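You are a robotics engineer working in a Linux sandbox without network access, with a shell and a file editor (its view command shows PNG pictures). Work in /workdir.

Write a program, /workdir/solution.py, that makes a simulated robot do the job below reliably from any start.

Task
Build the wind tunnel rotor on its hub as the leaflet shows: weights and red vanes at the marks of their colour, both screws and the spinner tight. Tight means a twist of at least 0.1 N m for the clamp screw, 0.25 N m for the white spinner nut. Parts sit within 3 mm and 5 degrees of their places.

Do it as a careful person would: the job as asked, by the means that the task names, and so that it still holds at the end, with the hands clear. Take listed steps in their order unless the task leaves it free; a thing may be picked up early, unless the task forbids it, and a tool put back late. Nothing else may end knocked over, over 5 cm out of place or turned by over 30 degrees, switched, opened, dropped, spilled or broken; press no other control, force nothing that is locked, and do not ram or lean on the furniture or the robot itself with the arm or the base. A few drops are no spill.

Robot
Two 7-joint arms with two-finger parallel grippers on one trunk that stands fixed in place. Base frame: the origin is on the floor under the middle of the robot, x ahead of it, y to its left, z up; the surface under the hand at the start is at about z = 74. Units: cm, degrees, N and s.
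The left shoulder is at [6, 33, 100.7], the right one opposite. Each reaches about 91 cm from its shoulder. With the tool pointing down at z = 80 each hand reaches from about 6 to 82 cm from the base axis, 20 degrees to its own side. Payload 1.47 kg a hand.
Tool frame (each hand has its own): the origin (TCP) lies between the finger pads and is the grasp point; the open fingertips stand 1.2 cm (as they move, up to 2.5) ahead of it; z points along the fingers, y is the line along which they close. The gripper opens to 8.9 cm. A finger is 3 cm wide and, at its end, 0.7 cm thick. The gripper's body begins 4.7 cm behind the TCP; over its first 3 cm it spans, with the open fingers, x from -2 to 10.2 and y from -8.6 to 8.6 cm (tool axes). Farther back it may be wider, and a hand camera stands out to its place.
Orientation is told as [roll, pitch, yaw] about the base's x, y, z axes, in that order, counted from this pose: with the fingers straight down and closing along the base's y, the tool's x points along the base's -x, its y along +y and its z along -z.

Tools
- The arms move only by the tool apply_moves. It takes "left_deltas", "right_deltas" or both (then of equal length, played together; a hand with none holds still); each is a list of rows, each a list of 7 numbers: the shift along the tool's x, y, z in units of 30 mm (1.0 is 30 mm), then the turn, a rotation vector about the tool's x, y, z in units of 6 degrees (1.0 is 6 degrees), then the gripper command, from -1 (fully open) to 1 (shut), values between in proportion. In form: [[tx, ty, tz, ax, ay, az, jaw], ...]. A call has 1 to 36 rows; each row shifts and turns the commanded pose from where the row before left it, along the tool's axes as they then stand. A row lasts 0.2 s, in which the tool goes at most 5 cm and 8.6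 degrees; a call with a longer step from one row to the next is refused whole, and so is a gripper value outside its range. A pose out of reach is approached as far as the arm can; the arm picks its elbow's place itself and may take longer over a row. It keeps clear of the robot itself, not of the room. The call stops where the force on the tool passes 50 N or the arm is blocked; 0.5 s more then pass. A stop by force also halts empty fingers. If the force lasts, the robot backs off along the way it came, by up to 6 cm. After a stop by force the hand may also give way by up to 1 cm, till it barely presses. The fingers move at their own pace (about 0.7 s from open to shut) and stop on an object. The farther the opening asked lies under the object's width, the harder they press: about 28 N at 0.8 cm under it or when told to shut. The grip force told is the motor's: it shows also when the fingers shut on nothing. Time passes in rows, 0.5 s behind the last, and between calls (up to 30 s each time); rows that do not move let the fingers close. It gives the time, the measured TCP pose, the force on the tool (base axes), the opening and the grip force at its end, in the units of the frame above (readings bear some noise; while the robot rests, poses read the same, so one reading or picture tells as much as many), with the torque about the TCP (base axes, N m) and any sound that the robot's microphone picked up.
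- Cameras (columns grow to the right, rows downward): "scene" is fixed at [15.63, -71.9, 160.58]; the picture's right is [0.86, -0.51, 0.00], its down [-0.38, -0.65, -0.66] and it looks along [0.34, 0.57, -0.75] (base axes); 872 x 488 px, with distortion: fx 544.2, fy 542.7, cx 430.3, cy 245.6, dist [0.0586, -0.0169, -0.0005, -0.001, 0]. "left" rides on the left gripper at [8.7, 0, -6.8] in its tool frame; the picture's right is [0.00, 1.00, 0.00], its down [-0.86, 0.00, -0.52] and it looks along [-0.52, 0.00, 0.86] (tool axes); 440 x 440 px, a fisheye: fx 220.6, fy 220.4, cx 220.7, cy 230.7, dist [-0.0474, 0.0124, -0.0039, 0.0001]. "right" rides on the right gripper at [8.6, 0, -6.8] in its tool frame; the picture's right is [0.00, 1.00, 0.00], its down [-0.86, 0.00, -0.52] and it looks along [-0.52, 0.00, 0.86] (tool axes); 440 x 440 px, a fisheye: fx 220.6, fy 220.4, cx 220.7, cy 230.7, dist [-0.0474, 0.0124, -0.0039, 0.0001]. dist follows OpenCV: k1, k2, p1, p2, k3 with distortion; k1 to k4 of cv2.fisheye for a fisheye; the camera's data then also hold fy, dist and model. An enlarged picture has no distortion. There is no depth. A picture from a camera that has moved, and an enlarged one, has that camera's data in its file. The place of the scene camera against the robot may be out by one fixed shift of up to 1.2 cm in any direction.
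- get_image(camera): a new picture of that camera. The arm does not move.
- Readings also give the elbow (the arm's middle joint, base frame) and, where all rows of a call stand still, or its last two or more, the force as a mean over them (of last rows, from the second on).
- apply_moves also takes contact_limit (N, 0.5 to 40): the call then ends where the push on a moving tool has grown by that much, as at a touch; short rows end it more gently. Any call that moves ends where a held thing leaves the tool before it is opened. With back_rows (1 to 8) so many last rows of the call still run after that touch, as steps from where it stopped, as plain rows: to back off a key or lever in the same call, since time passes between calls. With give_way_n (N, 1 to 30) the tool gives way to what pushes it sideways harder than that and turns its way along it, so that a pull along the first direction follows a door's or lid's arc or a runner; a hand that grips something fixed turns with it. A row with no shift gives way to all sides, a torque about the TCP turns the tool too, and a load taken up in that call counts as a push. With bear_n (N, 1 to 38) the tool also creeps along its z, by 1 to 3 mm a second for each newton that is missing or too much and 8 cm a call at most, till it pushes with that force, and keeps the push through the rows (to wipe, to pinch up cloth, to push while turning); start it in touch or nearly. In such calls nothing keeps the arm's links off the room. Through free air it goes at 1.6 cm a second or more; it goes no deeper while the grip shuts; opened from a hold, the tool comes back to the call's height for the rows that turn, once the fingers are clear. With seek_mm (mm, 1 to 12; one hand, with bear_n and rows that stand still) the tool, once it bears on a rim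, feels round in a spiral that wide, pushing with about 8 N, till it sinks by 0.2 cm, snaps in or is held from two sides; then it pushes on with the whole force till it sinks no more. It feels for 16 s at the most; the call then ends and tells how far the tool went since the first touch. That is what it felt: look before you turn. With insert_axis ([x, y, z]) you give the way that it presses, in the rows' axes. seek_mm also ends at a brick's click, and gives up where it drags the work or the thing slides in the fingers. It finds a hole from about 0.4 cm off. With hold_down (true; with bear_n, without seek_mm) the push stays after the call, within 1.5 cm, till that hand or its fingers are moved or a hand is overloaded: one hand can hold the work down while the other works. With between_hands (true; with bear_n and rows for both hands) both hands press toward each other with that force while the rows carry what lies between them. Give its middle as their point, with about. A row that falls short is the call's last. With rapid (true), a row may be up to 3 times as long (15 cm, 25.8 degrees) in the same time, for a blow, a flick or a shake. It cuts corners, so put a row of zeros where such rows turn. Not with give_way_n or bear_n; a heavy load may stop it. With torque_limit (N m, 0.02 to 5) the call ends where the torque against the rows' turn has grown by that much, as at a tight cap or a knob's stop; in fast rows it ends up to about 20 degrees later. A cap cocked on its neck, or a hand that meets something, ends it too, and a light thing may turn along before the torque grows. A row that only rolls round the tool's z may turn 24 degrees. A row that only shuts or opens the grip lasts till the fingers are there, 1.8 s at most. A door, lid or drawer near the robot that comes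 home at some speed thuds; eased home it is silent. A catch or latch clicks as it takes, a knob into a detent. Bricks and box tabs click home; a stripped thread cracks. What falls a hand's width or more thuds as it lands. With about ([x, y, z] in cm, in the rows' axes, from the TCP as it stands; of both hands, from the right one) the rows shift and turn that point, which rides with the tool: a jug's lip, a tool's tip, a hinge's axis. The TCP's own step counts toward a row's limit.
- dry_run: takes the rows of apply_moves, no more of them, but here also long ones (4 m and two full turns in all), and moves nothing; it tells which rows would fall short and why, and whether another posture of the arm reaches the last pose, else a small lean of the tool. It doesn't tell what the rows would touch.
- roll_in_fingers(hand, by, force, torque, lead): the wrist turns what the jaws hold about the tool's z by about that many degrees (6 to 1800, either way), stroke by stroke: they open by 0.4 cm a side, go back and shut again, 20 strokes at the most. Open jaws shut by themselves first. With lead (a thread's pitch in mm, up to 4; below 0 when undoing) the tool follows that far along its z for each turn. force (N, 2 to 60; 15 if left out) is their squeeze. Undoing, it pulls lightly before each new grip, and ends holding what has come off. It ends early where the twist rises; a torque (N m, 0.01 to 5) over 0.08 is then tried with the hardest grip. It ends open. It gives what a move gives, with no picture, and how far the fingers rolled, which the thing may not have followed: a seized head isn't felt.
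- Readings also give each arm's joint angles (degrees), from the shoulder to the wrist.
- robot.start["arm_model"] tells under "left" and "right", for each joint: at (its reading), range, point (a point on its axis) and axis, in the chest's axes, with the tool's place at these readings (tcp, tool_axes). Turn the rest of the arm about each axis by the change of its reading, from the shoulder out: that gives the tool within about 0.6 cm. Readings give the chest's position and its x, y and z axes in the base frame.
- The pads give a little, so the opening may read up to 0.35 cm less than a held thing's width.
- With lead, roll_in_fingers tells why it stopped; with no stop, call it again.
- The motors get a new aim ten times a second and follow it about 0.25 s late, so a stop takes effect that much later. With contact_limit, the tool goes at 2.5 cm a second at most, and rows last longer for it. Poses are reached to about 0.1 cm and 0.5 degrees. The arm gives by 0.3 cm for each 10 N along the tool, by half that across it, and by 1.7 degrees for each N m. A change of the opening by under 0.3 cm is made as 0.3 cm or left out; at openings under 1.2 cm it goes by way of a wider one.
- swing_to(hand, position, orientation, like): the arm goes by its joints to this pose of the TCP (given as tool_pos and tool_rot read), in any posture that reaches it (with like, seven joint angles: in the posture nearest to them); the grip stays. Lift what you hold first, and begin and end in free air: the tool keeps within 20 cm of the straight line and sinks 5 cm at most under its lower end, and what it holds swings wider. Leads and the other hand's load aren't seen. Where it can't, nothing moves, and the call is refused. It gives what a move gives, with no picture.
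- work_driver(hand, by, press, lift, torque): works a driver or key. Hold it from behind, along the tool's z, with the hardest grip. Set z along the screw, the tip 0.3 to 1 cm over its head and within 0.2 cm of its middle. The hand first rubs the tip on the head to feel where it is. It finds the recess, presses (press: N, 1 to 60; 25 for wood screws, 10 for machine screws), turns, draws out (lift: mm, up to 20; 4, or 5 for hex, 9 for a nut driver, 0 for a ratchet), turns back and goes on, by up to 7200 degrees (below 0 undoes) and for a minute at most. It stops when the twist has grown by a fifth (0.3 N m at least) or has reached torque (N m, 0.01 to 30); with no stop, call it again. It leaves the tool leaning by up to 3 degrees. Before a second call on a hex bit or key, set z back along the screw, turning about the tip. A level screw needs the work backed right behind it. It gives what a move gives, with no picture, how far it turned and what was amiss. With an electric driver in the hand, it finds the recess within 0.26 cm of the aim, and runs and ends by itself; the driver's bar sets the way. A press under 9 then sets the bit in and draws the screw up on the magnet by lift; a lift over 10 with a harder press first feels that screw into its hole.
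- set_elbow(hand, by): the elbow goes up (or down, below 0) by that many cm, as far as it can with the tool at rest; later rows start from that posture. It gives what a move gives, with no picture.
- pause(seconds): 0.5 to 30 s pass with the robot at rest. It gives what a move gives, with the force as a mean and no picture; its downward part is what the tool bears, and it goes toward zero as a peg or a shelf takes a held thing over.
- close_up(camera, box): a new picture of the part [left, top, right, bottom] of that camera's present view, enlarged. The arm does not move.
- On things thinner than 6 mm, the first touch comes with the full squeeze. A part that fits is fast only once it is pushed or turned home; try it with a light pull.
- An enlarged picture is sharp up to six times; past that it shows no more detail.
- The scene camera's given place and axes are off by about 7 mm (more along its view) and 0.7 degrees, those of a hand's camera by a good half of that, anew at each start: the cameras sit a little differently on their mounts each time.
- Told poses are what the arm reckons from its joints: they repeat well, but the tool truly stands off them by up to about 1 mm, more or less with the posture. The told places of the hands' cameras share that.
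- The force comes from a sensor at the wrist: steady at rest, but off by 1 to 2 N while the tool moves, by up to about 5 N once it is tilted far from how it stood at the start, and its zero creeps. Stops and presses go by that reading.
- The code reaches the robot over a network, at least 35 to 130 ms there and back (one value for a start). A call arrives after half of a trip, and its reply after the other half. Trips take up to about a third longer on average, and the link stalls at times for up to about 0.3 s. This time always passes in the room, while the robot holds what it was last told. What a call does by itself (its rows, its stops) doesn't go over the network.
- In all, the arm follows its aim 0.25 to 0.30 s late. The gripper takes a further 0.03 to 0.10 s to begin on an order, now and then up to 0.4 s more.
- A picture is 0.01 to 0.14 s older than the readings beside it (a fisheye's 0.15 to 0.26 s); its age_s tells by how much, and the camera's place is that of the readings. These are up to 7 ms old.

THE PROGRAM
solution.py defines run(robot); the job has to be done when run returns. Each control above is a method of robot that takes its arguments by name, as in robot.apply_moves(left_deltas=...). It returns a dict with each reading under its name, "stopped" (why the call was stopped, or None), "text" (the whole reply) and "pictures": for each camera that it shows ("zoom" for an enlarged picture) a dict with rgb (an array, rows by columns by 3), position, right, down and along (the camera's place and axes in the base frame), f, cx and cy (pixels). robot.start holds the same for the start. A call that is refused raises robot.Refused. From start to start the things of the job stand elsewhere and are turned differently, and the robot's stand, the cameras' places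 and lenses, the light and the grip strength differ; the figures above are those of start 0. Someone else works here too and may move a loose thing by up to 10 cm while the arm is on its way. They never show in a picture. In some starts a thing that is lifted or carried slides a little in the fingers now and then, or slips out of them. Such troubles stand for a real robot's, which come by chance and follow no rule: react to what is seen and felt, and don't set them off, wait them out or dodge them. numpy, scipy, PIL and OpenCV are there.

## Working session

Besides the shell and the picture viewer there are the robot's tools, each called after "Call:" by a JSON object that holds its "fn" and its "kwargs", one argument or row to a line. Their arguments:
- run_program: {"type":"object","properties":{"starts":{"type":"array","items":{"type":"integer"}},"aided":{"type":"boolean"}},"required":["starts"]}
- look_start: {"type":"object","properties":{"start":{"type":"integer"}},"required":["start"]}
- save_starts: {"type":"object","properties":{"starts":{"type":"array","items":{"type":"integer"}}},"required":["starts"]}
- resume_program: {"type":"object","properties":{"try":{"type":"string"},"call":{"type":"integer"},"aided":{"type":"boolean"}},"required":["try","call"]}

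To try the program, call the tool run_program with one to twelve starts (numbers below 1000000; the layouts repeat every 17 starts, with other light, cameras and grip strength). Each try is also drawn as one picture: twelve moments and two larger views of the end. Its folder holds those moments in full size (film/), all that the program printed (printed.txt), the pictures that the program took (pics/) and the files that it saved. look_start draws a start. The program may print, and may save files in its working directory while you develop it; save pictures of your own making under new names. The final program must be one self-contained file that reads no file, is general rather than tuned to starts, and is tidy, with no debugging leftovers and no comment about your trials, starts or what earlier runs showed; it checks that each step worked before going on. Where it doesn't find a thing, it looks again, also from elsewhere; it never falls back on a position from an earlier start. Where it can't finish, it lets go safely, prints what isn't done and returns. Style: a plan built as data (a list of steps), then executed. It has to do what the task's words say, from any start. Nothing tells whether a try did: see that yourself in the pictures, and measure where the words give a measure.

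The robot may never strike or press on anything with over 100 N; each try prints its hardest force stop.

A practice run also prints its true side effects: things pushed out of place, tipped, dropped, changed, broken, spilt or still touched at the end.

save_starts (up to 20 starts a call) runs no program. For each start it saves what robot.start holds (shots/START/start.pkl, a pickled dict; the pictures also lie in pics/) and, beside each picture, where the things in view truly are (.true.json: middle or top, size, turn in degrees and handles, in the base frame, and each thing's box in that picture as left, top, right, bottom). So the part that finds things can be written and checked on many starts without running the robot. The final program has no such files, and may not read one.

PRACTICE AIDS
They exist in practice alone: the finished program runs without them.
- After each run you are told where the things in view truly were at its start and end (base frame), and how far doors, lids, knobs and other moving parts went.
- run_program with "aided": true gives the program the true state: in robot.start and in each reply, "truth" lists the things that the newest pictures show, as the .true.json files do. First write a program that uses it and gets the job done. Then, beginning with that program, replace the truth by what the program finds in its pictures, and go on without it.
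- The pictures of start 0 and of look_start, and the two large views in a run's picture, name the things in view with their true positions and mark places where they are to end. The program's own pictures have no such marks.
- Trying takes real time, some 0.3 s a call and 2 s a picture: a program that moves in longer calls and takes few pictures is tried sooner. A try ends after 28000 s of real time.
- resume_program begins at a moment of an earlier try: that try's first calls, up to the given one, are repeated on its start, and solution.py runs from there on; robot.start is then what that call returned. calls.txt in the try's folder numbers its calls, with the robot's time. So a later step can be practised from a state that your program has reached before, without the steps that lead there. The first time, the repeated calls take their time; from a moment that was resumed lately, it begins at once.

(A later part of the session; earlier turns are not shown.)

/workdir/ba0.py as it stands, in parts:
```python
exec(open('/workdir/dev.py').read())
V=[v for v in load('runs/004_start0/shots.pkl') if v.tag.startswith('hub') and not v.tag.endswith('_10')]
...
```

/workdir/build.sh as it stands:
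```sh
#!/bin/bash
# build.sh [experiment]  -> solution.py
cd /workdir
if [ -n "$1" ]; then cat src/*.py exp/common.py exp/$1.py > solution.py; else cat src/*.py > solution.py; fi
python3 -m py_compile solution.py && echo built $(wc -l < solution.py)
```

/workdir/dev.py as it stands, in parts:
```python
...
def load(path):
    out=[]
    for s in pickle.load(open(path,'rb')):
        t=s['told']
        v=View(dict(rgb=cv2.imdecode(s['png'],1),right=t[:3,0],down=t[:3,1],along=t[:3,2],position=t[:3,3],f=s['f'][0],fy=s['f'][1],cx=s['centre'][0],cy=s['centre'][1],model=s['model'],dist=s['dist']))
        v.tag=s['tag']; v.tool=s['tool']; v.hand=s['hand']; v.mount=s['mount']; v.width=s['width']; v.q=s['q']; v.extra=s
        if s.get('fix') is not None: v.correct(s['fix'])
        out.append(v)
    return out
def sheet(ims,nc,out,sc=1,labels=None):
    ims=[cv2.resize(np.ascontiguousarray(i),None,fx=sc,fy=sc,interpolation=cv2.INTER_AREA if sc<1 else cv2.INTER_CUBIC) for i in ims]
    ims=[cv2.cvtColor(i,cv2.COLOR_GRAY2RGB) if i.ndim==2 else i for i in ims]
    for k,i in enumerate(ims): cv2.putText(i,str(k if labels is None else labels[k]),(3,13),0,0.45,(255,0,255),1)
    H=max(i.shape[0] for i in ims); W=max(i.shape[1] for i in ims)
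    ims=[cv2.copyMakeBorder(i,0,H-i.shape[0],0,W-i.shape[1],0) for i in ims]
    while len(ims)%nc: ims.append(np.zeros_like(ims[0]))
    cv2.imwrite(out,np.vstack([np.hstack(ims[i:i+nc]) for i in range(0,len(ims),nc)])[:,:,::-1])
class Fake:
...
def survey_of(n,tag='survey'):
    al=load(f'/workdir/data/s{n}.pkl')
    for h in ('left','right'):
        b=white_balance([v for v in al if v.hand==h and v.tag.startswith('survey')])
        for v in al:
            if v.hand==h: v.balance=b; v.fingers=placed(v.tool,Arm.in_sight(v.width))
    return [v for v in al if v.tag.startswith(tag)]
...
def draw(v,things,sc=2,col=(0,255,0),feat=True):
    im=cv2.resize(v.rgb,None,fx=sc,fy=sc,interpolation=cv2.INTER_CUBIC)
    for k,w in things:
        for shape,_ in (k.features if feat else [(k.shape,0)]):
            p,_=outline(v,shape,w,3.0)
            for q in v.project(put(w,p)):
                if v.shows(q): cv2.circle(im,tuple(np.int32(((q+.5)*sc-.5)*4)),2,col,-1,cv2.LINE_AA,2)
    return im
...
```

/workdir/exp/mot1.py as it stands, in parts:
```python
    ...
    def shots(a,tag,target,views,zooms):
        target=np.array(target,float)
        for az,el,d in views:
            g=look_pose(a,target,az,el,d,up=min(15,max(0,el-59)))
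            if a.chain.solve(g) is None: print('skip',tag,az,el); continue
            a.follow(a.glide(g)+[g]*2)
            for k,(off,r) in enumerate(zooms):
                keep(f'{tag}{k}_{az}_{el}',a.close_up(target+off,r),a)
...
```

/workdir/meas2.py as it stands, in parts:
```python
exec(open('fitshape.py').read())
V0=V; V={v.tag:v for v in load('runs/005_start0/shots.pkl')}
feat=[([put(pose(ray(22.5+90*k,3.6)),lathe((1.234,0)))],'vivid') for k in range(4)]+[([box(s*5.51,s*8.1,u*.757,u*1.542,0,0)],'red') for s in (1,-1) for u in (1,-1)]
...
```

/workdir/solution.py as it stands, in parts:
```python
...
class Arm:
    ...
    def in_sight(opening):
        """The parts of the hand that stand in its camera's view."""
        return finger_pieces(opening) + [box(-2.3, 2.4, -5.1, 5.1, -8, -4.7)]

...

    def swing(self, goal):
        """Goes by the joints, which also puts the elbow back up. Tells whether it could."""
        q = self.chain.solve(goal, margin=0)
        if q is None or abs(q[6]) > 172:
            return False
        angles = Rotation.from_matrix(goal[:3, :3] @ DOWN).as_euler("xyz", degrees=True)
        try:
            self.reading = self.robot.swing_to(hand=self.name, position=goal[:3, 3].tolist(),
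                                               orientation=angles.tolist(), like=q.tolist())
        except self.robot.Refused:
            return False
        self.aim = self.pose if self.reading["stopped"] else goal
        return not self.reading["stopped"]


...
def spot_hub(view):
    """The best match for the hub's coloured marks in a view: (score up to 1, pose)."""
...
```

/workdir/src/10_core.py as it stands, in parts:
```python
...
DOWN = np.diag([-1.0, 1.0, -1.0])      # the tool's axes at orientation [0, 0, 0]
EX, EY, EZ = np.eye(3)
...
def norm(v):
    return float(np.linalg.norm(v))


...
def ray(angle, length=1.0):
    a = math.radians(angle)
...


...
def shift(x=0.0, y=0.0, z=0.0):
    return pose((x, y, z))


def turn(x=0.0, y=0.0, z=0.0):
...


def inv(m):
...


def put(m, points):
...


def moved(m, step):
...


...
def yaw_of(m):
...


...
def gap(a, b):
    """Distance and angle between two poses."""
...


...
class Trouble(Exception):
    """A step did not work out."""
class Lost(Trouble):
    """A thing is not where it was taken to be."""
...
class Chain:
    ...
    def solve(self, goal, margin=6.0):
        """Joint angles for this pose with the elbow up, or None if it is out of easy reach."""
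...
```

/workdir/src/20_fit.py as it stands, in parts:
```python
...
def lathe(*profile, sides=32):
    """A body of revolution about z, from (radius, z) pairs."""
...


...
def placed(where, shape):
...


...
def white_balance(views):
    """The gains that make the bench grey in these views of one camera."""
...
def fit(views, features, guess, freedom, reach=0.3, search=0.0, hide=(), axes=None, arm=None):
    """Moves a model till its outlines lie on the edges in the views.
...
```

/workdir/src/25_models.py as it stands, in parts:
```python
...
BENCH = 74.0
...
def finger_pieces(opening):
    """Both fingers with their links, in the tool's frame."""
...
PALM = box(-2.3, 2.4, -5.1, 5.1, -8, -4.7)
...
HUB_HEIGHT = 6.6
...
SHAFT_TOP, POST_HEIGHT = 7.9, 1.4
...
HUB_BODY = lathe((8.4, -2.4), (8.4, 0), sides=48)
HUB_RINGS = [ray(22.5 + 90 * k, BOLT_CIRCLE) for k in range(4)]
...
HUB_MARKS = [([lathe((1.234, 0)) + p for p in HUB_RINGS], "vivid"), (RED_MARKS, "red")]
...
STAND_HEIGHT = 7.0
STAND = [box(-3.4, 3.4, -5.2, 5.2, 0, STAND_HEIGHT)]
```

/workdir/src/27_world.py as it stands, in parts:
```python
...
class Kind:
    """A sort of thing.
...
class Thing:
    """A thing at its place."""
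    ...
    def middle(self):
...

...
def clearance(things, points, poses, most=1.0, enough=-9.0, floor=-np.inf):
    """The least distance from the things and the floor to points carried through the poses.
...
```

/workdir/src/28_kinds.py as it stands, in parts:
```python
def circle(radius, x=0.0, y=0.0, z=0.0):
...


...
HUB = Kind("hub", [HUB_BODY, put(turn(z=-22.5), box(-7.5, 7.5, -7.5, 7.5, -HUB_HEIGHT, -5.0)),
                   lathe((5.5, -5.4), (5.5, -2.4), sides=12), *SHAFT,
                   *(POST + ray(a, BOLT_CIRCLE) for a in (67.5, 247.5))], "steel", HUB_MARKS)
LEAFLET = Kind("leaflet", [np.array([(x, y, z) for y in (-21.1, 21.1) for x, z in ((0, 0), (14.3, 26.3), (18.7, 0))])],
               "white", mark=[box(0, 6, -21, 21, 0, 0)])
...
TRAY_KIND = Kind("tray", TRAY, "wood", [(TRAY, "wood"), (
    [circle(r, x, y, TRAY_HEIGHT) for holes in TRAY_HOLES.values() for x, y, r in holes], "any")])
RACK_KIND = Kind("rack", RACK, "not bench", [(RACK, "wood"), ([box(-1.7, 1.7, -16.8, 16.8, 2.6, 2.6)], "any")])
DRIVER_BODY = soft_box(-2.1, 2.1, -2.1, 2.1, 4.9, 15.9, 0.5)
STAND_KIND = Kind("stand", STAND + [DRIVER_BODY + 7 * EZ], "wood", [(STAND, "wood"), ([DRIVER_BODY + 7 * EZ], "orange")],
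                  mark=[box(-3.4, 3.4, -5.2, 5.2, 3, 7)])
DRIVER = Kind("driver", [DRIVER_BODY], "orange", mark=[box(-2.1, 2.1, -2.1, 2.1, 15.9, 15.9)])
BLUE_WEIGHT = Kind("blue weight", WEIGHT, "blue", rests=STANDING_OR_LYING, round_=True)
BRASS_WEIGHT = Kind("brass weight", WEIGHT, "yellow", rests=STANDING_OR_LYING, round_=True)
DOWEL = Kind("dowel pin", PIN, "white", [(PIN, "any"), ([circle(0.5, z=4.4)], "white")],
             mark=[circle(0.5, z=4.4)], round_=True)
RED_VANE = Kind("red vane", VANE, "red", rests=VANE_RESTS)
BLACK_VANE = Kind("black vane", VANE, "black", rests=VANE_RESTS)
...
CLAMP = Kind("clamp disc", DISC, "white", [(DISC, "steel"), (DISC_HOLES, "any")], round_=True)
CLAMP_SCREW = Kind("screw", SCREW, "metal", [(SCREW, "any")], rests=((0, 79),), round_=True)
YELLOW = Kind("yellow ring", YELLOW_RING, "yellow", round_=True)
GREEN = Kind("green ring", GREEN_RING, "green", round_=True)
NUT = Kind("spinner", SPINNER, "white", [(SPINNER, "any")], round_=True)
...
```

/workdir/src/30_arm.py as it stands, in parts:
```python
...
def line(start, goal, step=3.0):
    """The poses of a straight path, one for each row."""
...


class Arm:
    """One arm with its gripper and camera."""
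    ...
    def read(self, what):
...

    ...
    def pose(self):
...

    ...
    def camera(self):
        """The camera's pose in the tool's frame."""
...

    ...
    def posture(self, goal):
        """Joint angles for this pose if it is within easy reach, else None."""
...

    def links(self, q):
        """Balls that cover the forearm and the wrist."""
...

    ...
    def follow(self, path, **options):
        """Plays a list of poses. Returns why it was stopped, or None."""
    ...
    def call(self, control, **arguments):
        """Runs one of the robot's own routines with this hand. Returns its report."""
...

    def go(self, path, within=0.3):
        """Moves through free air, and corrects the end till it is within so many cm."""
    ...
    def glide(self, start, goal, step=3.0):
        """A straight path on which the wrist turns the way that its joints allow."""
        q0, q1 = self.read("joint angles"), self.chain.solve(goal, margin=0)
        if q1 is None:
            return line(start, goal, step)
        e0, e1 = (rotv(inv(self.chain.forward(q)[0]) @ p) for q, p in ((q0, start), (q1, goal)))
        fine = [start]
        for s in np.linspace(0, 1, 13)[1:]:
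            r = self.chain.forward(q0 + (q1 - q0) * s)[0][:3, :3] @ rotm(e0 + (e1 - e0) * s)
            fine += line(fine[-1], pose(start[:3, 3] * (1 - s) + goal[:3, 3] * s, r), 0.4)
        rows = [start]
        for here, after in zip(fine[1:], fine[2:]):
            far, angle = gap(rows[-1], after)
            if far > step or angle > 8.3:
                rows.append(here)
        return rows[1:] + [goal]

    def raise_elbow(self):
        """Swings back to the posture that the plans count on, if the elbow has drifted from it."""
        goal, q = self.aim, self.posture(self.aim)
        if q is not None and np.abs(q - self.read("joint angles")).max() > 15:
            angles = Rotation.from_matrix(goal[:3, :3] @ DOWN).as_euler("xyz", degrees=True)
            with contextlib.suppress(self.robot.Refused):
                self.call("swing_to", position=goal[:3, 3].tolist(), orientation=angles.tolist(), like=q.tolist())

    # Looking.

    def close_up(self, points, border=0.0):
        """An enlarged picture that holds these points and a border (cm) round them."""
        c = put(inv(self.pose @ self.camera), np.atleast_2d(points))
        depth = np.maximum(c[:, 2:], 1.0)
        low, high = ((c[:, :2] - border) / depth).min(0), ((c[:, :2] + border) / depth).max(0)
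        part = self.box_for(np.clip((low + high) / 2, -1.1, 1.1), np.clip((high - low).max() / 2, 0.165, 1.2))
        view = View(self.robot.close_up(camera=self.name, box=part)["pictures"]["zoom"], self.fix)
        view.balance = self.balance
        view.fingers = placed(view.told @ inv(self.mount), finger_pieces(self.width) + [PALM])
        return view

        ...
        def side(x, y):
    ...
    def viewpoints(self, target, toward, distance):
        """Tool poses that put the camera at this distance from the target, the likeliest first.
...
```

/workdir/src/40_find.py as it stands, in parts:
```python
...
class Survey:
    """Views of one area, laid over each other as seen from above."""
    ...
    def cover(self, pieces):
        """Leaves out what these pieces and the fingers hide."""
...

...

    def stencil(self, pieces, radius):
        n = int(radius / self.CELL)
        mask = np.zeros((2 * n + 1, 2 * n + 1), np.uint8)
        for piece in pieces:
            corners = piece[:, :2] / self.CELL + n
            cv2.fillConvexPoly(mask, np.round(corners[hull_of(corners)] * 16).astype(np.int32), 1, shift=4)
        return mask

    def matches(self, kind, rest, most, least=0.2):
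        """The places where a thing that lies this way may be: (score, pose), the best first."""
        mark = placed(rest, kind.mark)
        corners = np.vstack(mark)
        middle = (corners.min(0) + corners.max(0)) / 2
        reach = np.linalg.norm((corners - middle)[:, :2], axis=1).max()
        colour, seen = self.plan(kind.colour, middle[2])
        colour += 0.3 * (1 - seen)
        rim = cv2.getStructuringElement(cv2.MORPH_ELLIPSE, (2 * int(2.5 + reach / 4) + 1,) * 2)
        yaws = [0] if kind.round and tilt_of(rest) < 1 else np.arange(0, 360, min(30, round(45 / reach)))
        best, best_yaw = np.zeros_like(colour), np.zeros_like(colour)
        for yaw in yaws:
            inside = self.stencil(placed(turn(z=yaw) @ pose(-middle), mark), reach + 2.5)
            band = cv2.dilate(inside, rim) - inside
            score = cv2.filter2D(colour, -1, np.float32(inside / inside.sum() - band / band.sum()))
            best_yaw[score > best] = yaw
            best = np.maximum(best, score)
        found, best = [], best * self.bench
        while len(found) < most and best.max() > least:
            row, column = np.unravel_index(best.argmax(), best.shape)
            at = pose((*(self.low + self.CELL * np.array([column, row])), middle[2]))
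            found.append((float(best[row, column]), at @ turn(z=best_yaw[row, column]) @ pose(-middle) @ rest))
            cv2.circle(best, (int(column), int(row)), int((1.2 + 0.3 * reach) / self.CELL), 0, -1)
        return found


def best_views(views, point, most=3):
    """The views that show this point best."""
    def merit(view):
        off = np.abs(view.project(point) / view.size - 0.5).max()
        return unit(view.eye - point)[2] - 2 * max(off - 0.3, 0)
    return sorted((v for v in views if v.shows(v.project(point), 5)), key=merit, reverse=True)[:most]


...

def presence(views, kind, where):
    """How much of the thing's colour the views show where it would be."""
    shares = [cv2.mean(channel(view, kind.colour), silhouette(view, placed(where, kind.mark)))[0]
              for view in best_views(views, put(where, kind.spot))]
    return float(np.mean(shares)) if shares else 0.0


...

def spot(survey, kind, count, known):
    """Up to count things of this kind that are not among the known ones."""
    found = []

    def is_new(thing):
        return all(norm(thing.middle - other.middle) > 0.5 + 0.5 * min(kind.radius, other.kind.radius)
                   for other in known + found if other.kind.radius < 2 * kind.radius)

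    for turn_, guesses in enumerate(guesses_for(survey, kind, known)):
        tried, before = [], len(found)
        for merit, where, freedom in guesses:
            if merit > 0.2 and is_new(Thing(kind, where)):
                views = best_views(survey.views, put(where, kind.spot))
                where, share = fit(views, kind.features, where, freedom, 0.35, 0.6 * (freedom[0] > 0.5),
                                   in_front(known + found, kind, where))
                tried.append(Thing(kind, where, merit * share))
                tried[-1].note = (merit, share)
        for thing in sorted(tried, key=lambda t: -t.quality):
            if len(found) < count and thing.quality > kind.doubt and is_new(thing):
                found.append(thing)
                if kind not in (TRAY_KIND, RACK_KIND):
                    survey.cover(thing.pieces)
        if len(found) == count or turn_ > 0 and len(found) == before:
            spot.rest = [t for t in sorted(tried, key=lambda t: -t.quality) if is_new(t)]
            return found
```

```bash
cd /workdir && python3 - <<'E'
s=open('src/40_find.py').read()
s=s.replace('''def best_views(''','''def spot_hub(survey):
    """The best match for the hub's coloured marks: (score up to 1, pose)."""
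    top = BENCH + HUB_HEIGHT
    red, vivid, white = (survey.plan(colour, top)[0] for colour in ("red", "vivid", "white"))
    face = survey.stencil([HUB_BODY], 9).astype(np.float32)
    best = (0.0, None)
    for yaw in range(-90, 90, 5):
        score = cv2.filter2D(white, -1, face / face.sum())
        for plan, (shape, _) in zip((vivid, red), HUB_MARKS):
            marks = survey.stencil(placed(turn(z=yaw), shape), 9)
            score *= np.maximum(cv2.filter2D(plan, -1, (1.2 * marks - 0.2 * face) / marks.sum()), 0)
        row, column = np.unravel_index(score.argmax(), score.shape)
        if score[row, column] > best[0]:
            best = (float(score[row, column]), pose(survey.point(column, row, top)) @ turn(z=yaw))
    return best


def best_views(''')
s=s.replace('''            at = pose((*(self.low + self.CELL * np.array([column, row])), middle[2]))
''','''            at = pose(self.point(column, row, middle[2]))
''')
s=s.replace('''    def stencil(self''','''    def point(self, column, row, z=BENCH):
        return np.array([*(self.low + self.CELL * np.array([column, row])), z])

    def stencil(self''')
s=s.replace('''def spot(survey''','''def spot_stand(overview, views):
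    """The driver's stand, found by the driver's top."""
    tried = []
    for _, top in overview.matches(DRIVER, shift(z=BENCH) @ IN_STAND, 2):
        for spin in (0, 90):
            guess = top @ turn(z=spin) @ inv(IN_STAND)
            seen = best_views(overview.views, top[:3, 3], 2) + best_views(views, guess[:3, 3])
            tried.append(Thing(STAND_KIND, *fit(seen, STAND_KIND.features, guess, (1, 1, 0, 0, 0, 10), 0.5, 1.2)))
    return sorted(tried, key=lambda t: -t.quality)[:1]


def spot(survey''')
open('src/40_find.py','w').write(s)
s=open('src/28_kinds.py').read()
a=s.index('STAND_KIND'); b=s.index('DRIVER = Kind')
s=s[:a]+'''IN_STAND = shift(z=STAND_HEIGHT)
STAND_KIND = Kind("stand", STAND, "wood", [(STAND, "wood"), (placed(IN_STAND, [DRIVER_BODY]), "orange")])
'''+s[b:]
s+='''STOCK = ((LEAFLET, 1), (CLAMP, 1), (RACK_KIND, 1), (TRAY_KIND, 1), (YELLOW, 1), (GREEN, 1), (RED_VANE, 2),
         (BLACK_VANE, 6), (NUT, 1), (BLUE_WEIGHT, 2), (BRASS_WEIGHT, 2), (DOWEL, 2), (CLAMP_SCREW, 2))
'''
open('src/28_kinds.py','w').write(s)
E
cat > src/50_cell.py <<'E'


# ----------------------------------------------------------- the workplace

def slant(azimuth, elevation):
    return ray(azimuth, math.cos(math.radians(elevation))) + math.sin(math.radians(elevation)) * EZ


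class Workplace:
    """The two arms, what they know of the bench, and their ways across it."""

    def __init__(self, robot):
        self.arms = [Arm(robot, "left"), Arm(robot, "right")]
        self.things = []
        self.survey = None
        self.rounds = 0

    def other(self, arm):
        return self.arms[arm is self.arms[0]]

    def loose(self, kind):
        return [t for t in self.things if t.kind is kind and not t.fitted]

    def obstacles(self, *but):
        return [t for t in self.things if t not in but and all(t is not arm.load for arm in self.arms)]

    def room(self, points, poses, most=1.0, enough=-9.0, but=()):
        return clearance(self.obstacles(*but), points, poses, most, enough, BENCH)

    def reaches(self, arm, goal):
        """Whether the arm gets to this pose with its links clear."""
        q = arm.posture(goal)
        return q is not None and self.room(arm.links(q), [np.eye(4)]) > 0.5

    # Travel.

    def travel(self, arm, goal, within=0.3, alone=True):
        """Goes to a pose by the lowest way that is clear, with the other arm out of the way."""
        if alone:
            self.park(self.other(arm))
        points = arm.skin
        need = 0.8 * self.room(points, [arm.aim, goal], 2.5)

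        def raised(where, height):
            where = moved(where, max(height - where[2, 3], 0) * EZ)
            for _ in range(8 if where[2, 3] == height else 0):
                if norm(put(where, (0, 0, -25)) - arm.chain.shoulder) < 60 or arm.chain.solve(where) is not None:
                    break
                where = moved(where, ray(arm.bearing(where[:3, 3]), -2))
            return where
        for height in (0, 83, 86, 89, 92, 96, 100, 105, 110, 116, 122):
            up, over = raised(arm.aim, height), raised(goal, height)
            rise, sink = line(arm.aim, up), line(over, goal)
            path = rise + [up] + arm.glide(up, over) + [over] + sink
            if self.room(points, path, need + 0.01, need) >= need:
                break
        arm.go(path, within)

    def park(self, arm):
        if gap(arm.aim, arm.home)[0] > 2:
            self.travel(arm, arm.home, 1.0, alone=False)
            if not arm.load:
                arm.raise_elbow()

    def unfold(self):
        """Takes both arms up and apart."""
        for arm in self.arms:
            arm.follow(line(arm.aim, moved(arm.aim, max(arm.home[2, 3] - arm.aim[2, 3], 0) * EZ)))
            arm.follow(line(arm.aim, pose(arm.home[:3, 3], arm.aim[:3, :3])))
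            arm.go(arm.glide(arm.aim, arm.home), 1.0) if not arm.swing(arm.home) else None

    # Looking.

    def vantage(self, arm, target, toward, distance, but=()):
        """A clear pose from which the arm's camera sees the target, or None."""
        points = arm.skin
        for where in arm.viewpoints(target, toward, distance)[:900]:
            if arm.posture(where) is None:
                continue
            sight = np.c_[np.linspace(target, put(where, arm.camera[:3, 3]), 30)[3:], np.zeros(27)]
            if (but is None or self.room(sight, [np.eye(4)], but=but) > 0.3) \
                    and self.room(points, [where], 2.0) >= 2.0 and self.reaches(arm, where):
                return where
        return None

    def look(self, arm, target, toward, distance, border, but=None):
        """Goes and takes a picture; the list is empty if there is no place to take it from."""
        where = self.vantage(arm, np.asarray(target, float), toward, distance, but)
        if where is None:
            return []
        self.travel(arm, where, 0.5)
        arm.follow([arm.aim])
        return [arm.close_up(target, border)]

    def scan(self, xs, ys, distance, border):
        """Pictures from above a grid of places, each taken by the arm on its side."""
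        views = {arm: [] for arm in self.arms}
        for column, y in enumerate(ys):
            arm = self.arms[int(y < 0)]
            for x in xs[::1 if column % 2 else -1]:
                views[arm] += self.look(arm, (x, y, BENCH), EZ, distance, border)
        return views

    def overview(self):
        views = self.scan([54 + 6 * (self.rounds % 3 - 1)], np.arange(48, -70, -23.0), 56, 33)
        for arm, own in views.items():
            if arm.hub is None:
                arm.balance[:] = white_balance(own)
        return Survey(sum(views.values(), []), (15, -105), (105, 85))

    def calibrate(self, arm, guess):
        """Finds the hub's pose for this arm, and with it how the arm's camera sits."""
        centre, bearing = guess[:3, 3], arm.bearing(guess[:3, 3])
        views = []
        for azimuth, elevation in ((-110, 38), (-60, 68), (0, 45), (60, 68), (110, 38)):
            views += self.look(arm, centre, slant(bearing + azimuth, elevation), 26, 9.5)
        shaft = placed(guess, [lathe((1.3, 0), (1.3, SHAFT_TOP))])
        where, _ = fit(views, HUB_MARKS, guess, (2, 2, 0.05, 0, 0, 5), 0.4, 2.0, shaft, arm=arm)
        where[2, 3] = guess[2, 3]
        where, share = fit(views, HUB_MARKS, where, (1, 1, 0.05, 0, 0, 2), 0.2, 0, placed(where, HUB.shape[3:]), arm=arm)
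        trace("calibrated", arm.name, where[:3, 3], round(yaw_of(where), 1), round(share, 2), arm.fix[:3, 3], len(views))
        if share < 0.6:
            raise Trouble("the hub's marks are not clear")
        arm.hub = where
        return views

    def find_hub(self, overview):
        score, guess = spot_hub(overview)
        trace("hub", round(score, 2))
        if score < 0.01:
            raise Lost("the hub is not to be seen")
        self.things = [Thing(HUB, guess), *spot(overview, LEAFLET, 1, [])]
        self.things += [Thing(DRIVER, stand.where @ IN_STAND) for stand in spot_stand(overview, [])]
        for arm in self.arms[::-1]:
            views = self.calibrate(arm, guess)
        blue = [presence(views, BLUE_WEIGHT, arm.hub, [circle(1.2) + p]) for p in HUB_RINGS]
        self.blue_holes = list(np.argsort(blue)[2:])
        self.things[0].where, self.things[0].fitted = arm.hub, True

    def take_stock(self):
        """Looks over the whole bench, each time from other places, and finds all that is not fitted."""
        self.rounds += 1
        overview = self.overview()
        if self.arms[0].hub is None:
            self.find_hub(overview)
        offset = 6.0 * (self.rounds % 3 - 1)
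        ys = self.arms[0].hub[1, 3] + offset + np.arange(57, -58, -19.0)
        views = sum(self.scan(np.array([38, 57, 76]) - offset / 2, ys, 42, 20).values(), [])
        survey = self.survey = Survey(views, (15, ys[-1] - 22), (105, ys[0] + 22))
        known = [t for t in self.things if t.fitted]
        for stand in spot_stand(overview, views):
            known += [stand, Thing(DRIVER, stand.where @ IN_STAND)]
        survey.cover([piece for thing in known for piece in thing.pieces])
        for kind, count in STOCK:
            missing = count - sum(t.kind is kind for t in known)
            known += spot(survey, kind, missing, known) if missing else []
        self.things = known
        trace("stock", " ".join(f"{t.kind.name[:5]}:{t.quality:.2f}" for t in known if not t.fitted))
E
python3 - <<'E'
s=open('/workdir/src/40_find.py').read()
s=s.replace('''def presence(views, kind, where):''','''def presence(views, kind, where, mark=None):''').replace("placed(where, kind.mark)))[0]","placed(where, mark or kind.mark)))[0]")
open('/workdir/src/40_find.py','w').write(s)
s=open('/workdir/src/30_arm.py').read()
a=s.index('    def raise_elbow'); b=s.index('    # Looking.')
s=s[:a]+'''    def swing(self, goal):
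        """Goes by the joints, into the posture that the plans count on."""
        q = self.posture(goal)
        if np.abs(q - self.read("joint angles")).max() > 15:
            angles = Rotation.from_matrix(goal[:3, :3] @ DOWN).as_euler("xyz", degrees=True)
            with contextlib.suppress(self.robot.Refused):
                self.call("swing_to", position=goal[:3, 3].tolist(), orientation=angles.tolist(), like=q.tolist())

'''+s[b:]
open('/workdir/src/30_arm.py','w').write(s)
s=open('/workdir/src/50_cell.py').read()
s=s.replace("arm.raise_elbow()","arm.swing(arm.home)").replace("arm.go(arm.glide(arm.aim, arm.home), 1.0) if not arm.swing(arm.home) else None","arm.swing(arm.home)")
open('/workdir/src/50_cell.py','w').write(s)
E
cat > exp/common.py <<'E'


# ==== development harness ====
import pickle, time, copyreg, os, sys, traceback
np.set_printoptions(precision=2,suppress=True,linewidth=170)
SHOTS=[]; LOG=[]; T0=time.time(); RB=[None]
KINDS={k.name:k for k in list(globals().values()) if isinstance(k,Kind)}
class Rec:
    def __init__(s,r): s.r=r; s.n=0; s.start=r.start; s.Refused=r.Refused; s.t=0; RB[0]=s; s.last=r.start
    def __getattr__(s,name):
        def f(**k):
            try: out=getattr(s.r,name)(**k)
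            except s.Refused as e:
                LOG.append(f'   refused {name} {e}'); raise
            s.n+=1; s.t=out.get('time_s',s.t); s.last=out
            o={a:b for a,b in k.items() if 'deltas' not in a}
            if name!='close_up':
                h=k.get('hand') or ('left' if 'left_deltas' in k else 'right')
                LOG.append(f"   #{s.n} {name[:5]} {h[0]} {len(k.get(h+'_deltas',[]))} {o if name!='swing_to' else ''} p{out[h+'_tool_pos']} r{out[h+'_tool_rot']} F{out[h+'_force']} T{out[h+'_wrist_torque']} w{out[h+'_gripper_width']} g{out[h+'_gripper_force']} q{np.round(out[h+'_joint angles']).astype(int).tolist()} {out['stopped'] or ''} "+' | '.join(l for l in out['text'].split('\n') if not l.startswith(('left_','right_','time_s','chest'))))
            return out
        return f
def trace(*a):
    LOG.append(f'[{RB[0].n} {RB[0].t:.0f}s r{time.time()-T0:.0f} p{len(SHOTS)}] '+' '.join(('%.2f'%x if isinstance(x,float) else str(x)) for x in a))
_close_up=Arm.close_up
def _cu(arm,points,border=0.0):
    v=_close_up(arm,points,border)
    tag='/'.join(f.name for f in traceback.extract_stack()[-4:-1])
    SHOTS.append(dict(tag=tag,png=cv2.imencode('.jpg',v.rgb,[cv2.IMWRITE_JPEG_QUALITY,97,cv2.IMWRITE_JPEG_SAMPLING_FACTOR,cv2.IMWRITE_JPEG_SAMPLING_FACTOR_444])[1],told=v.told,f=v.f,centre=v.centre,model=None,dist=None,tool=arm.pose,hand=arm.name,mount=arm.mount,width=arm.width,q=arm.read('joint angles'),fix=arm.fix,balance=arm.balance,call=RB[0].n,truth=RB[0].last.get('truth'),fits=[]))
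    v.shot=SHOTS[-1]
    return v
Arm.close_up=_cu
def note(views,kind,where):
    for v in views: v.shot['fits'].append((kind.name,where))
def state(w):
    return dict(things=[(t.kind.name,t.where,t.fitted,t.quality) for t in w.things],arms=[dict(aim=a.aim,opening=a.opening,mount=a.mount,fix=a.fix,balance=a.balance,hub=a.hub,hold=a.hold,load=w.things.index(a.load) if a.load else None) for a in w.arms],
        rounds=w.rounds,blue=getattr(w,'blue_holes',None),survey=w.survey and (w.survey.low,cv2.imencode('.png',w.survey.bare)[1],cv2.imencode('.png',w.survey.bench)[1]))
def restore(w,s):
    w.things=[]
    for k,p,f,q in s['things']: w.things.append(Thing(KINDS[k],p,q)); w.things[-1].fitted=f
    for a,d in zip(w.arms,s['arms']):
        a.__dict__.update(d); a.load=None if d['load'] is None else w.things[d['load']]
    w.rounds=s['rounds']; w.blue_holes=s['blue']
    if s['survey']:
        w.survey=Survey.__new__(Survey); w.survey.low=s['survey'][0]; w.survey.bare,w.survey.bench=(cv2.imdecode(x,0) for x in s['survey'][1:])
STATES={}
def checkpoint(w):
    STATES[RB[0].n]=dict(pickle.loads(pickle.dumps(state(w))),t=RB[0].t); trace('checkpoint')
def dump():
    pickle.dump(SHOTS,open('shots.pkl','wb')); pickle.dump(dict(STATES,start=RB[0].start),open('states.pkl','wb')); open('log.txt','w').write('\n'.join(LOG)+'\n')
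def begin(robot,cls,resume=None):
    """a fresh workplace, or the one of a checkpoint if this is a resumed try"""
    r=Rec(robot)
    if robot.start.get('time_s',0)==0: return cls(r)
    S=pickle.load(open(f'/workdir/runs/{resume}/states.pkl','rb')); now=robot.start; r.start=S.pop('start')
    n=min(S,key=lambda k:abs(S[k]['t']-now['time_s'])); w=cls(r); restore(w,S[n]); r.n=n
    for a in w.arms: a.reading=now
    return w
E
cat > exp/stock.py <<'E'
def run(robot):
    w=begin(robot,Workplace)
    try:
        w.unfold(); w.take_stock(); w.park(w.arms[1]); checkpoint(w)
    finally:
        dump(); print('\n'.join(l for l in LOG if l[0]=='['))
E
python3 - <<'E'
s=open('/workdir/dev.py').read()
s=s.replace("        out.append(v)","        if 'balance' in s: v.balance=s['balance']; v.fingers=placed(v.tool,finger_pieces(v.width)+[PALM])\n        out.append(v)").replace("Arm.in_sight(v.width)","finger_pieces(v.width)+[PALM]")
s+="\ndef trace(*a): print(*a)\ndef note(*a): pass\n"
open('/workdir/dev.py','w').write(s)
E
./build.sh stock
```

```text
built 1256
```

Call:
{"fn": "run_program", "kwargs": {
  "starts": [0],
  "aided": true
}}

```text
start 0: the program ran to its end; ended at 219 s after 123 calls; force stops 0; side effects: none; picture: runs/008_start0/film.png
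truly, at the start (base frame, cm): brass balance weight middle [32.3, 41.5, 75.4], turned -33.0 degrees; brass balance weight middle [36.3, 12.9, 76.0], turned -51.0 degrees; blue balance weight middle [37.5, 31.7, 75.4], turned 97.0 degrees; blue balance weight middle [38.9, 9.6, 76.0], turned -51.0 degrees; steel dowel pin middle [49.7, 24.7, 76.2], turned -67.0 degrees; steel dowel pin middle [36.9, 18.8, 76.8], turned -51.0 degrees; black rotor vane middle [58.2, -33.3, 76.6], turned -76.0 degrees; black rotor vane middle [70.4, -30.3, 76.6], turned -76.0 degrees; red gauge vane middle [43.5, -16.6, 75.1], turned 77.0 degrees; black rotor vane middle [62.2, -32.3, 76.6], turned -76.0 degrees; black rotor vane middle [74.5, -29.3, 76.6], turned -76.0 degrees; black rotor vane middle [54.1, -34.3, 76.6], turned -76.0 degrees; red gauge vane middle [67.1, -3.5, 75.1], turned 136.0 degrees; black rotor vane middle [45.5, -27.4, 75.1], turned 14.0 degrees; rotor clamp disc middle [61.4, 15.4, 75.0], turned 8.0 degrees; yellow power ring middle [47.4, 31.1, 74.9], turned 30.0 degrees
truly, at the end (base frame, cm): brass balance weight middle [32.3, 41.5, 75.4], turned -33.0 degrees; brass balance weight middle [36.3, 12.9, 76.0], turned -51.0 degrees; blue balance weight middle [37.5, 31.7, 75.4], turned 97.0 degrees; blue balance weight middle [38.9, 9.6, 76.0], turned -51.0 degrees; steel dowel pin middle [49.7, 24.7, 76.2], turned -67.0 degrees; steel dowel pin middle [36.9, 18.8, 76.8], turned -51.0 degrees; black rotor vane middle [58.2, -33.3, 76.6], turned -76.0 degrees; black rotor vane middle [70.4, -30.3, 76.6], turned -76.0 degrees; red gauge vane middle [43.5, -16.6, 75.1], turned 77.0 degrees; black rotor vane middle [62.2, -32.3, 76.6], turned -76.0 degrees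; black rotor vane middle [74.5, -29.3, 76.6], turned -76.0 degrees; black rotor vane middle [54.1, -34.3, 76.6], turned -76.0 degrees; red gauge vane middle [67.1, -3.5, 75.1], turned 136.0 degrees; black rotor vane middle [45.5, -27.4, 75.1], turned 14.0 degrees; rotor clamp disc middle [61.4, 15.4, 75.0], turned 8.0 degrees; yellow power ring middle [47.4, 31.1, 74.9], turned 30.0 degrees
[25 47s r30 p6] hub 0.02
[40 75s r49 p11] calibrated right [54.42 -6.23 80.63] 36.50 1.00 [-0.01  0.01 -0.74] 5
[57 107s r70 p16] calibrated left [54.39 -6.36 80.53] 36.20 0.99 [ 0.37  0.07 -0.02] 5
[122 204s r149 p37] stock stand:0.09 drive:1.00 leafl:0.30 clamp:0.86 rack:0.50 tray:0.49 yello:0.78 green:0.64 red v:0.68 red v:0.64 black:0.83 black:0.77 black:0.74 black:0.73 black:0.71 black:0.58 spinn:0.58 blue :0.32 blue :0.54 brass:0.22 brass:0.46 dowel:0.46 dowel:0.52 screw:0.51 screw:0.41
[123 219s r156 p37] checkpoint
```

```bash
cd /workdir && cat >> dev.py <<'E'
def states(run): return pickle.load(open(f'/workdir/runs/{run}/states.pkl','rb'))
def workplace(run,n=None,cls=None):
    S=states(run); r=Fake(0); r.start=S.pop('start'); s=S[n or max(S)]; w=(cls or globals().get('Job',Workplace))(r)
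    src=open('/workdir/exp/common.py').read(); exec(src[src.index('def restore'):src.index('STATES={}')],globals()); restore(w,s); return w
E
cat > t9.py <<'E'
exec(open('dev.py').read())
vs=load('runs/008_start0/shots.pkl'); w=workplace('008_start0')
st=[t for t in w.things if t.kind is STAND_KIND][0]; print(st.where)
O=Survey(vs[:6],(15,-105),(105,85))
print([(s,p[:3,3],yaw_of(p)) for s,p in O.matches(DRIVER, shift(z=BENCH) @ IN_STAND, 2)])
sheet([draw(v,[(st.kind,st.where)],1) for v in vs[:6]+best_views(vs[16:],st.where[:3,3],2)],4,'v/a.png')
E
python3 t9.py; sed -n 1,24p runs/008_start0/log.txt | cut -c1-250
```

```text
[[ -0.952  -0.306   0.     67.039]
 [  0.306  -0.952   0.    -47.245]
 [  0.      0.      1.     74.   ]
 [  0.      0.      0.      1.   ]]
[(0.5955606698989868, array([ 66.25, -47.  ,  81.  ]), 75.0), (0.3508374094963074, array([ 64.25, -47.25,  81.  ]), 0.0)]
   #1 apply l 1 {} p[32.67, 21.53, 116.08] r[0.0, -0.1, -0.1] F[0.0, 0.0, 0.0] T[0.01, -0.01, 0.01] w8.87 g0.1 q[52, -35, -18, 114, -10, 100, -144]  left joints allow a turn about the tool's z of: [110.0, -360.0]
   #2 apply l 8 {} p[33.0, 44.99, 113.97] r[-0.1, -0.2, -0.1] F[-0.3, 0.0, 0.1] T[-0.01, -0.04, 0.0] w8.87 g0.1 q[53, -55, -38, 115, -32, 109, -163]  left joints allow a turn about the tool's z of: [60.0, -360.0]
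   #3 swing l 0  p[33.05, 44.99, 113.96] r[-0.2, -0.1, -160.0] F[-0.2, 0.0, -0.2] T[-0.01, -0.03, -0.01] w8.87 g0.1 q[-23, -33, 0, 118, 0, 95, -4]  
   #4 apply r 3 {} p[38.87, -4.59, 113.95] r[0.0, 0.0, 0.0] F[0.0, 0.1, -0.3] T[-0.03, 0.0, 0.0] w8.87 g0.1 q[37, -7, 4, 96, 0, 91, -140]  right joints allow a turn about the tool's z of: [310.0, -30.0]
   #5 apply r 14 {} p[33.03, -45.06, 113.98] r[0.2, 0.0, 0.0] F[0.1, 0.2, 0.2] T[-0.04, 0.01, 0.0] w8.87 g0.1 q[48, -52, -37, 116, -29, 107, -167]  right joints allow a turn about the tool's z of: [360.0, -60.0]
   #6 swing r 0  p[33.02, -45.02, 114.0] r[0.0, 0.0, 159.9] F[0.0, 0.1, 0.1] T[-0.02, -0.01, 0.01] w8.87 g0.2 q[-23, -33, 0, 118, 0, 95, -4]  
   #7 apply l 11 {} p[44.98, 45.25, 121.3] r[0.4, 15.1, -162.5] F[-0.2, -0.4, 0.2] T[0.06, -0.03, 0.02] w8.87 g0.1 q[-21, -21, 2, 101, 2, 84, -1]  left joints allow a turn about the tool's z of: [220.0, -190.0]
   #8 apply l 1 {} p[44.97, 45.25, 121.31] r[0.4, 15.1, -162.5] F[-0.2, -0.5, 0.2] T[0.07, -0.03, 0.02] w8.87 g0.1 q[-21, -21, 2, 102, 2, 84, -1]  left joints allow a turn about the tool's z of: [220.0, -190.0]
   #10 apply l 14 {} p[46.3, 19.52, 121.23] r[0.1, 15.0, -144.5] F[-0.2, -0.1, 0.5] T[0.0, -0.02, 0.0] w8.87 g0.0 q[-15, -15, 33, 92, -4, 91, 53]  left joints allow a turn about the tool's z of: [230.0, -170.0]
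   #11 apply l 1 {} p[46.29, 19.53, 121.23] r[0.1, 15.0, -144.5] F[-0.2, 0.0, 0.5] T[-0.01, 0.0, 0.01] w8.87 g0.0 q[-15, -15, 33, 92, -4, 91, 53]  left joints allow a turn about the tool's z of: [230.0, -170.0]
   #13 apply l 12 {} p[44.87, -0.0, 121.19] r[-0.2, 15.0, -168.1] F[-0.1, -0.5, 0.6] T[0.07, 0.01, 0.03] w8.87 g0.0 q[2, 8, 51, 73, -20, 95, 61]  left joints allow a turn about the tool's z of: [250.0, -110.0]
   #14 apply l 1 {} p[44.86, -0.0, 121.19] r[-0.2, 15.0, -168.1] F[-0.1, -0.4, 0.6] T[0.06, 0.01, 0.03] w8.87 g0.0 q[2, 8, 51, 73, -20, 95, 61]  left joints allow a turn about the tool's z of: [250.0, -110.0]
   #16 apply l 23 {} p[32.88, 45.03, 113.96] r[0.1, 0.1, -159.9] F[-0.1, -0.1, -0.1] T[0.02, 0.0, -0.01] w8.87 g0.1 q[-16, -33, -5, 118, -3, 95, -1]  left joints allow a turn about the tool's z of: [260.0, -260.0]
   #17 apply r 17 {} p[45.74, -15.92, 121.24] r[0.0, 15.0, 149.0] F[0.1, 0.0, 0.1] T[-0.01, 0.03, 0.01] w8.87 g0.0 q[-20, -15, 41, 90, -2, 91, 52]  right joints allow a turn about the tool's z of: [170.0, -230.0]
   #18 apply r 1 {} p[45.73, -15.92, 121.24] r[0.0, 15.0, 149.0] F[0.1, -0.2, -0.2] T[0.01, 0.0, 0.01] w8.87 g0.0 q[-20, -15, 41, 90, -2, 91, 52]  right joints allow a turn about the tool's z of: [170.0, -230.0]
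   #20 apply r 14 {} p[44.72, -41.66, 121.28] r[0.0, 15.0, 167.1] F[0.2, 0.1, -0.2] T[-0.04, 0.03, 0.01] w8.87 g0.0 q[-22, -23, 7, 103, 3, 85, -3]  right joints allow a turn about the tool's z of: [230.0, -180.0]
   #21 apply r 1 {} p[44.72, -41.66, 121.29] r[0.0, 15.0, 167.1] F[0.1, 0.4, 0.0] T[-0.09, 0.03, -0.01] w8.87 g0.0 q[-22, -23, 7, 103, 3, 85, -2]  right joints allow a turn about the tool's z of: [230.0, -180.0]
   #23 apply r 12 {} p[46.24, -61.31, 121.26] r[-0.2, 15.0, 144.8] F[0.0, 0.0, 0.0] T[-0.01, 0.01, 0.0] w8.87 g0.1 q[-30, -5, -4, 86, 0, 84, 0]  right joints allow a turn about the tool's z of: [170.0, -170.0]
   #24 apply r 1 {} p[46.24, -61.31, 121.26] r[-0.2, 15.0, 144.8] F[0.1, -0.1, 0.0] T[0.0, 0.02, 0.01] w8.87 g0.1 q[-30, -5, -4, 86, 0, 84, 0]  right joints allow a turn about the tool's z of: [170.0, -170.0]
[25 47s r30 p6] hub 0.02
   #26 apply r 26 {} p[54.58, -14.81, 94.31] r[-7.4, -12.8, 105.0] F[0.0, 0.0, 0.0] T[-0.01, 0.0, 0.0] w8.87 g0.0 q[-12, 6, 29, 118, 12, 50, 85]  right joints allow a turn about the tool's z of: [90.0, -260.0]
   #27 apply r 1 {} p[54.58, -14.82, 94.31] r[-7.4, -12.8, 105.0] F[0.3, 0.0, -0.1] T[-0.01, 0.04, 0.01] w8.87 g0.1 q[-12, 6, 29, 118, 12, 50, 85]  right joints allow a turn about the tool's z of: [90.0, -260.0]
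   #29 apply r 11 {} p[55.18, -6.7, 98.01] r[0.0, -0.2, 148.8] F[0.3, -0.1, 0.1] T[0.02, 0.04, 0.0] w8.87 g0.0 q[0, 19, 34, 93, -11, 71, 67]  right joints allow a turn about the tool's z of: [110.0, -270.0]
   #30 apply r 1 {} p[55.17, -6.7, 98.01] r[0.0, -0.2, 148.8] F[0.2, 0.0, 0.2] T[-0.01, 0.02, 0.0] w8.87 g0.1 q[0, 19, 34, 94, -11, 71, 67]  right joints allow a turn about the tool's z of: [110.0, -270.0]
```

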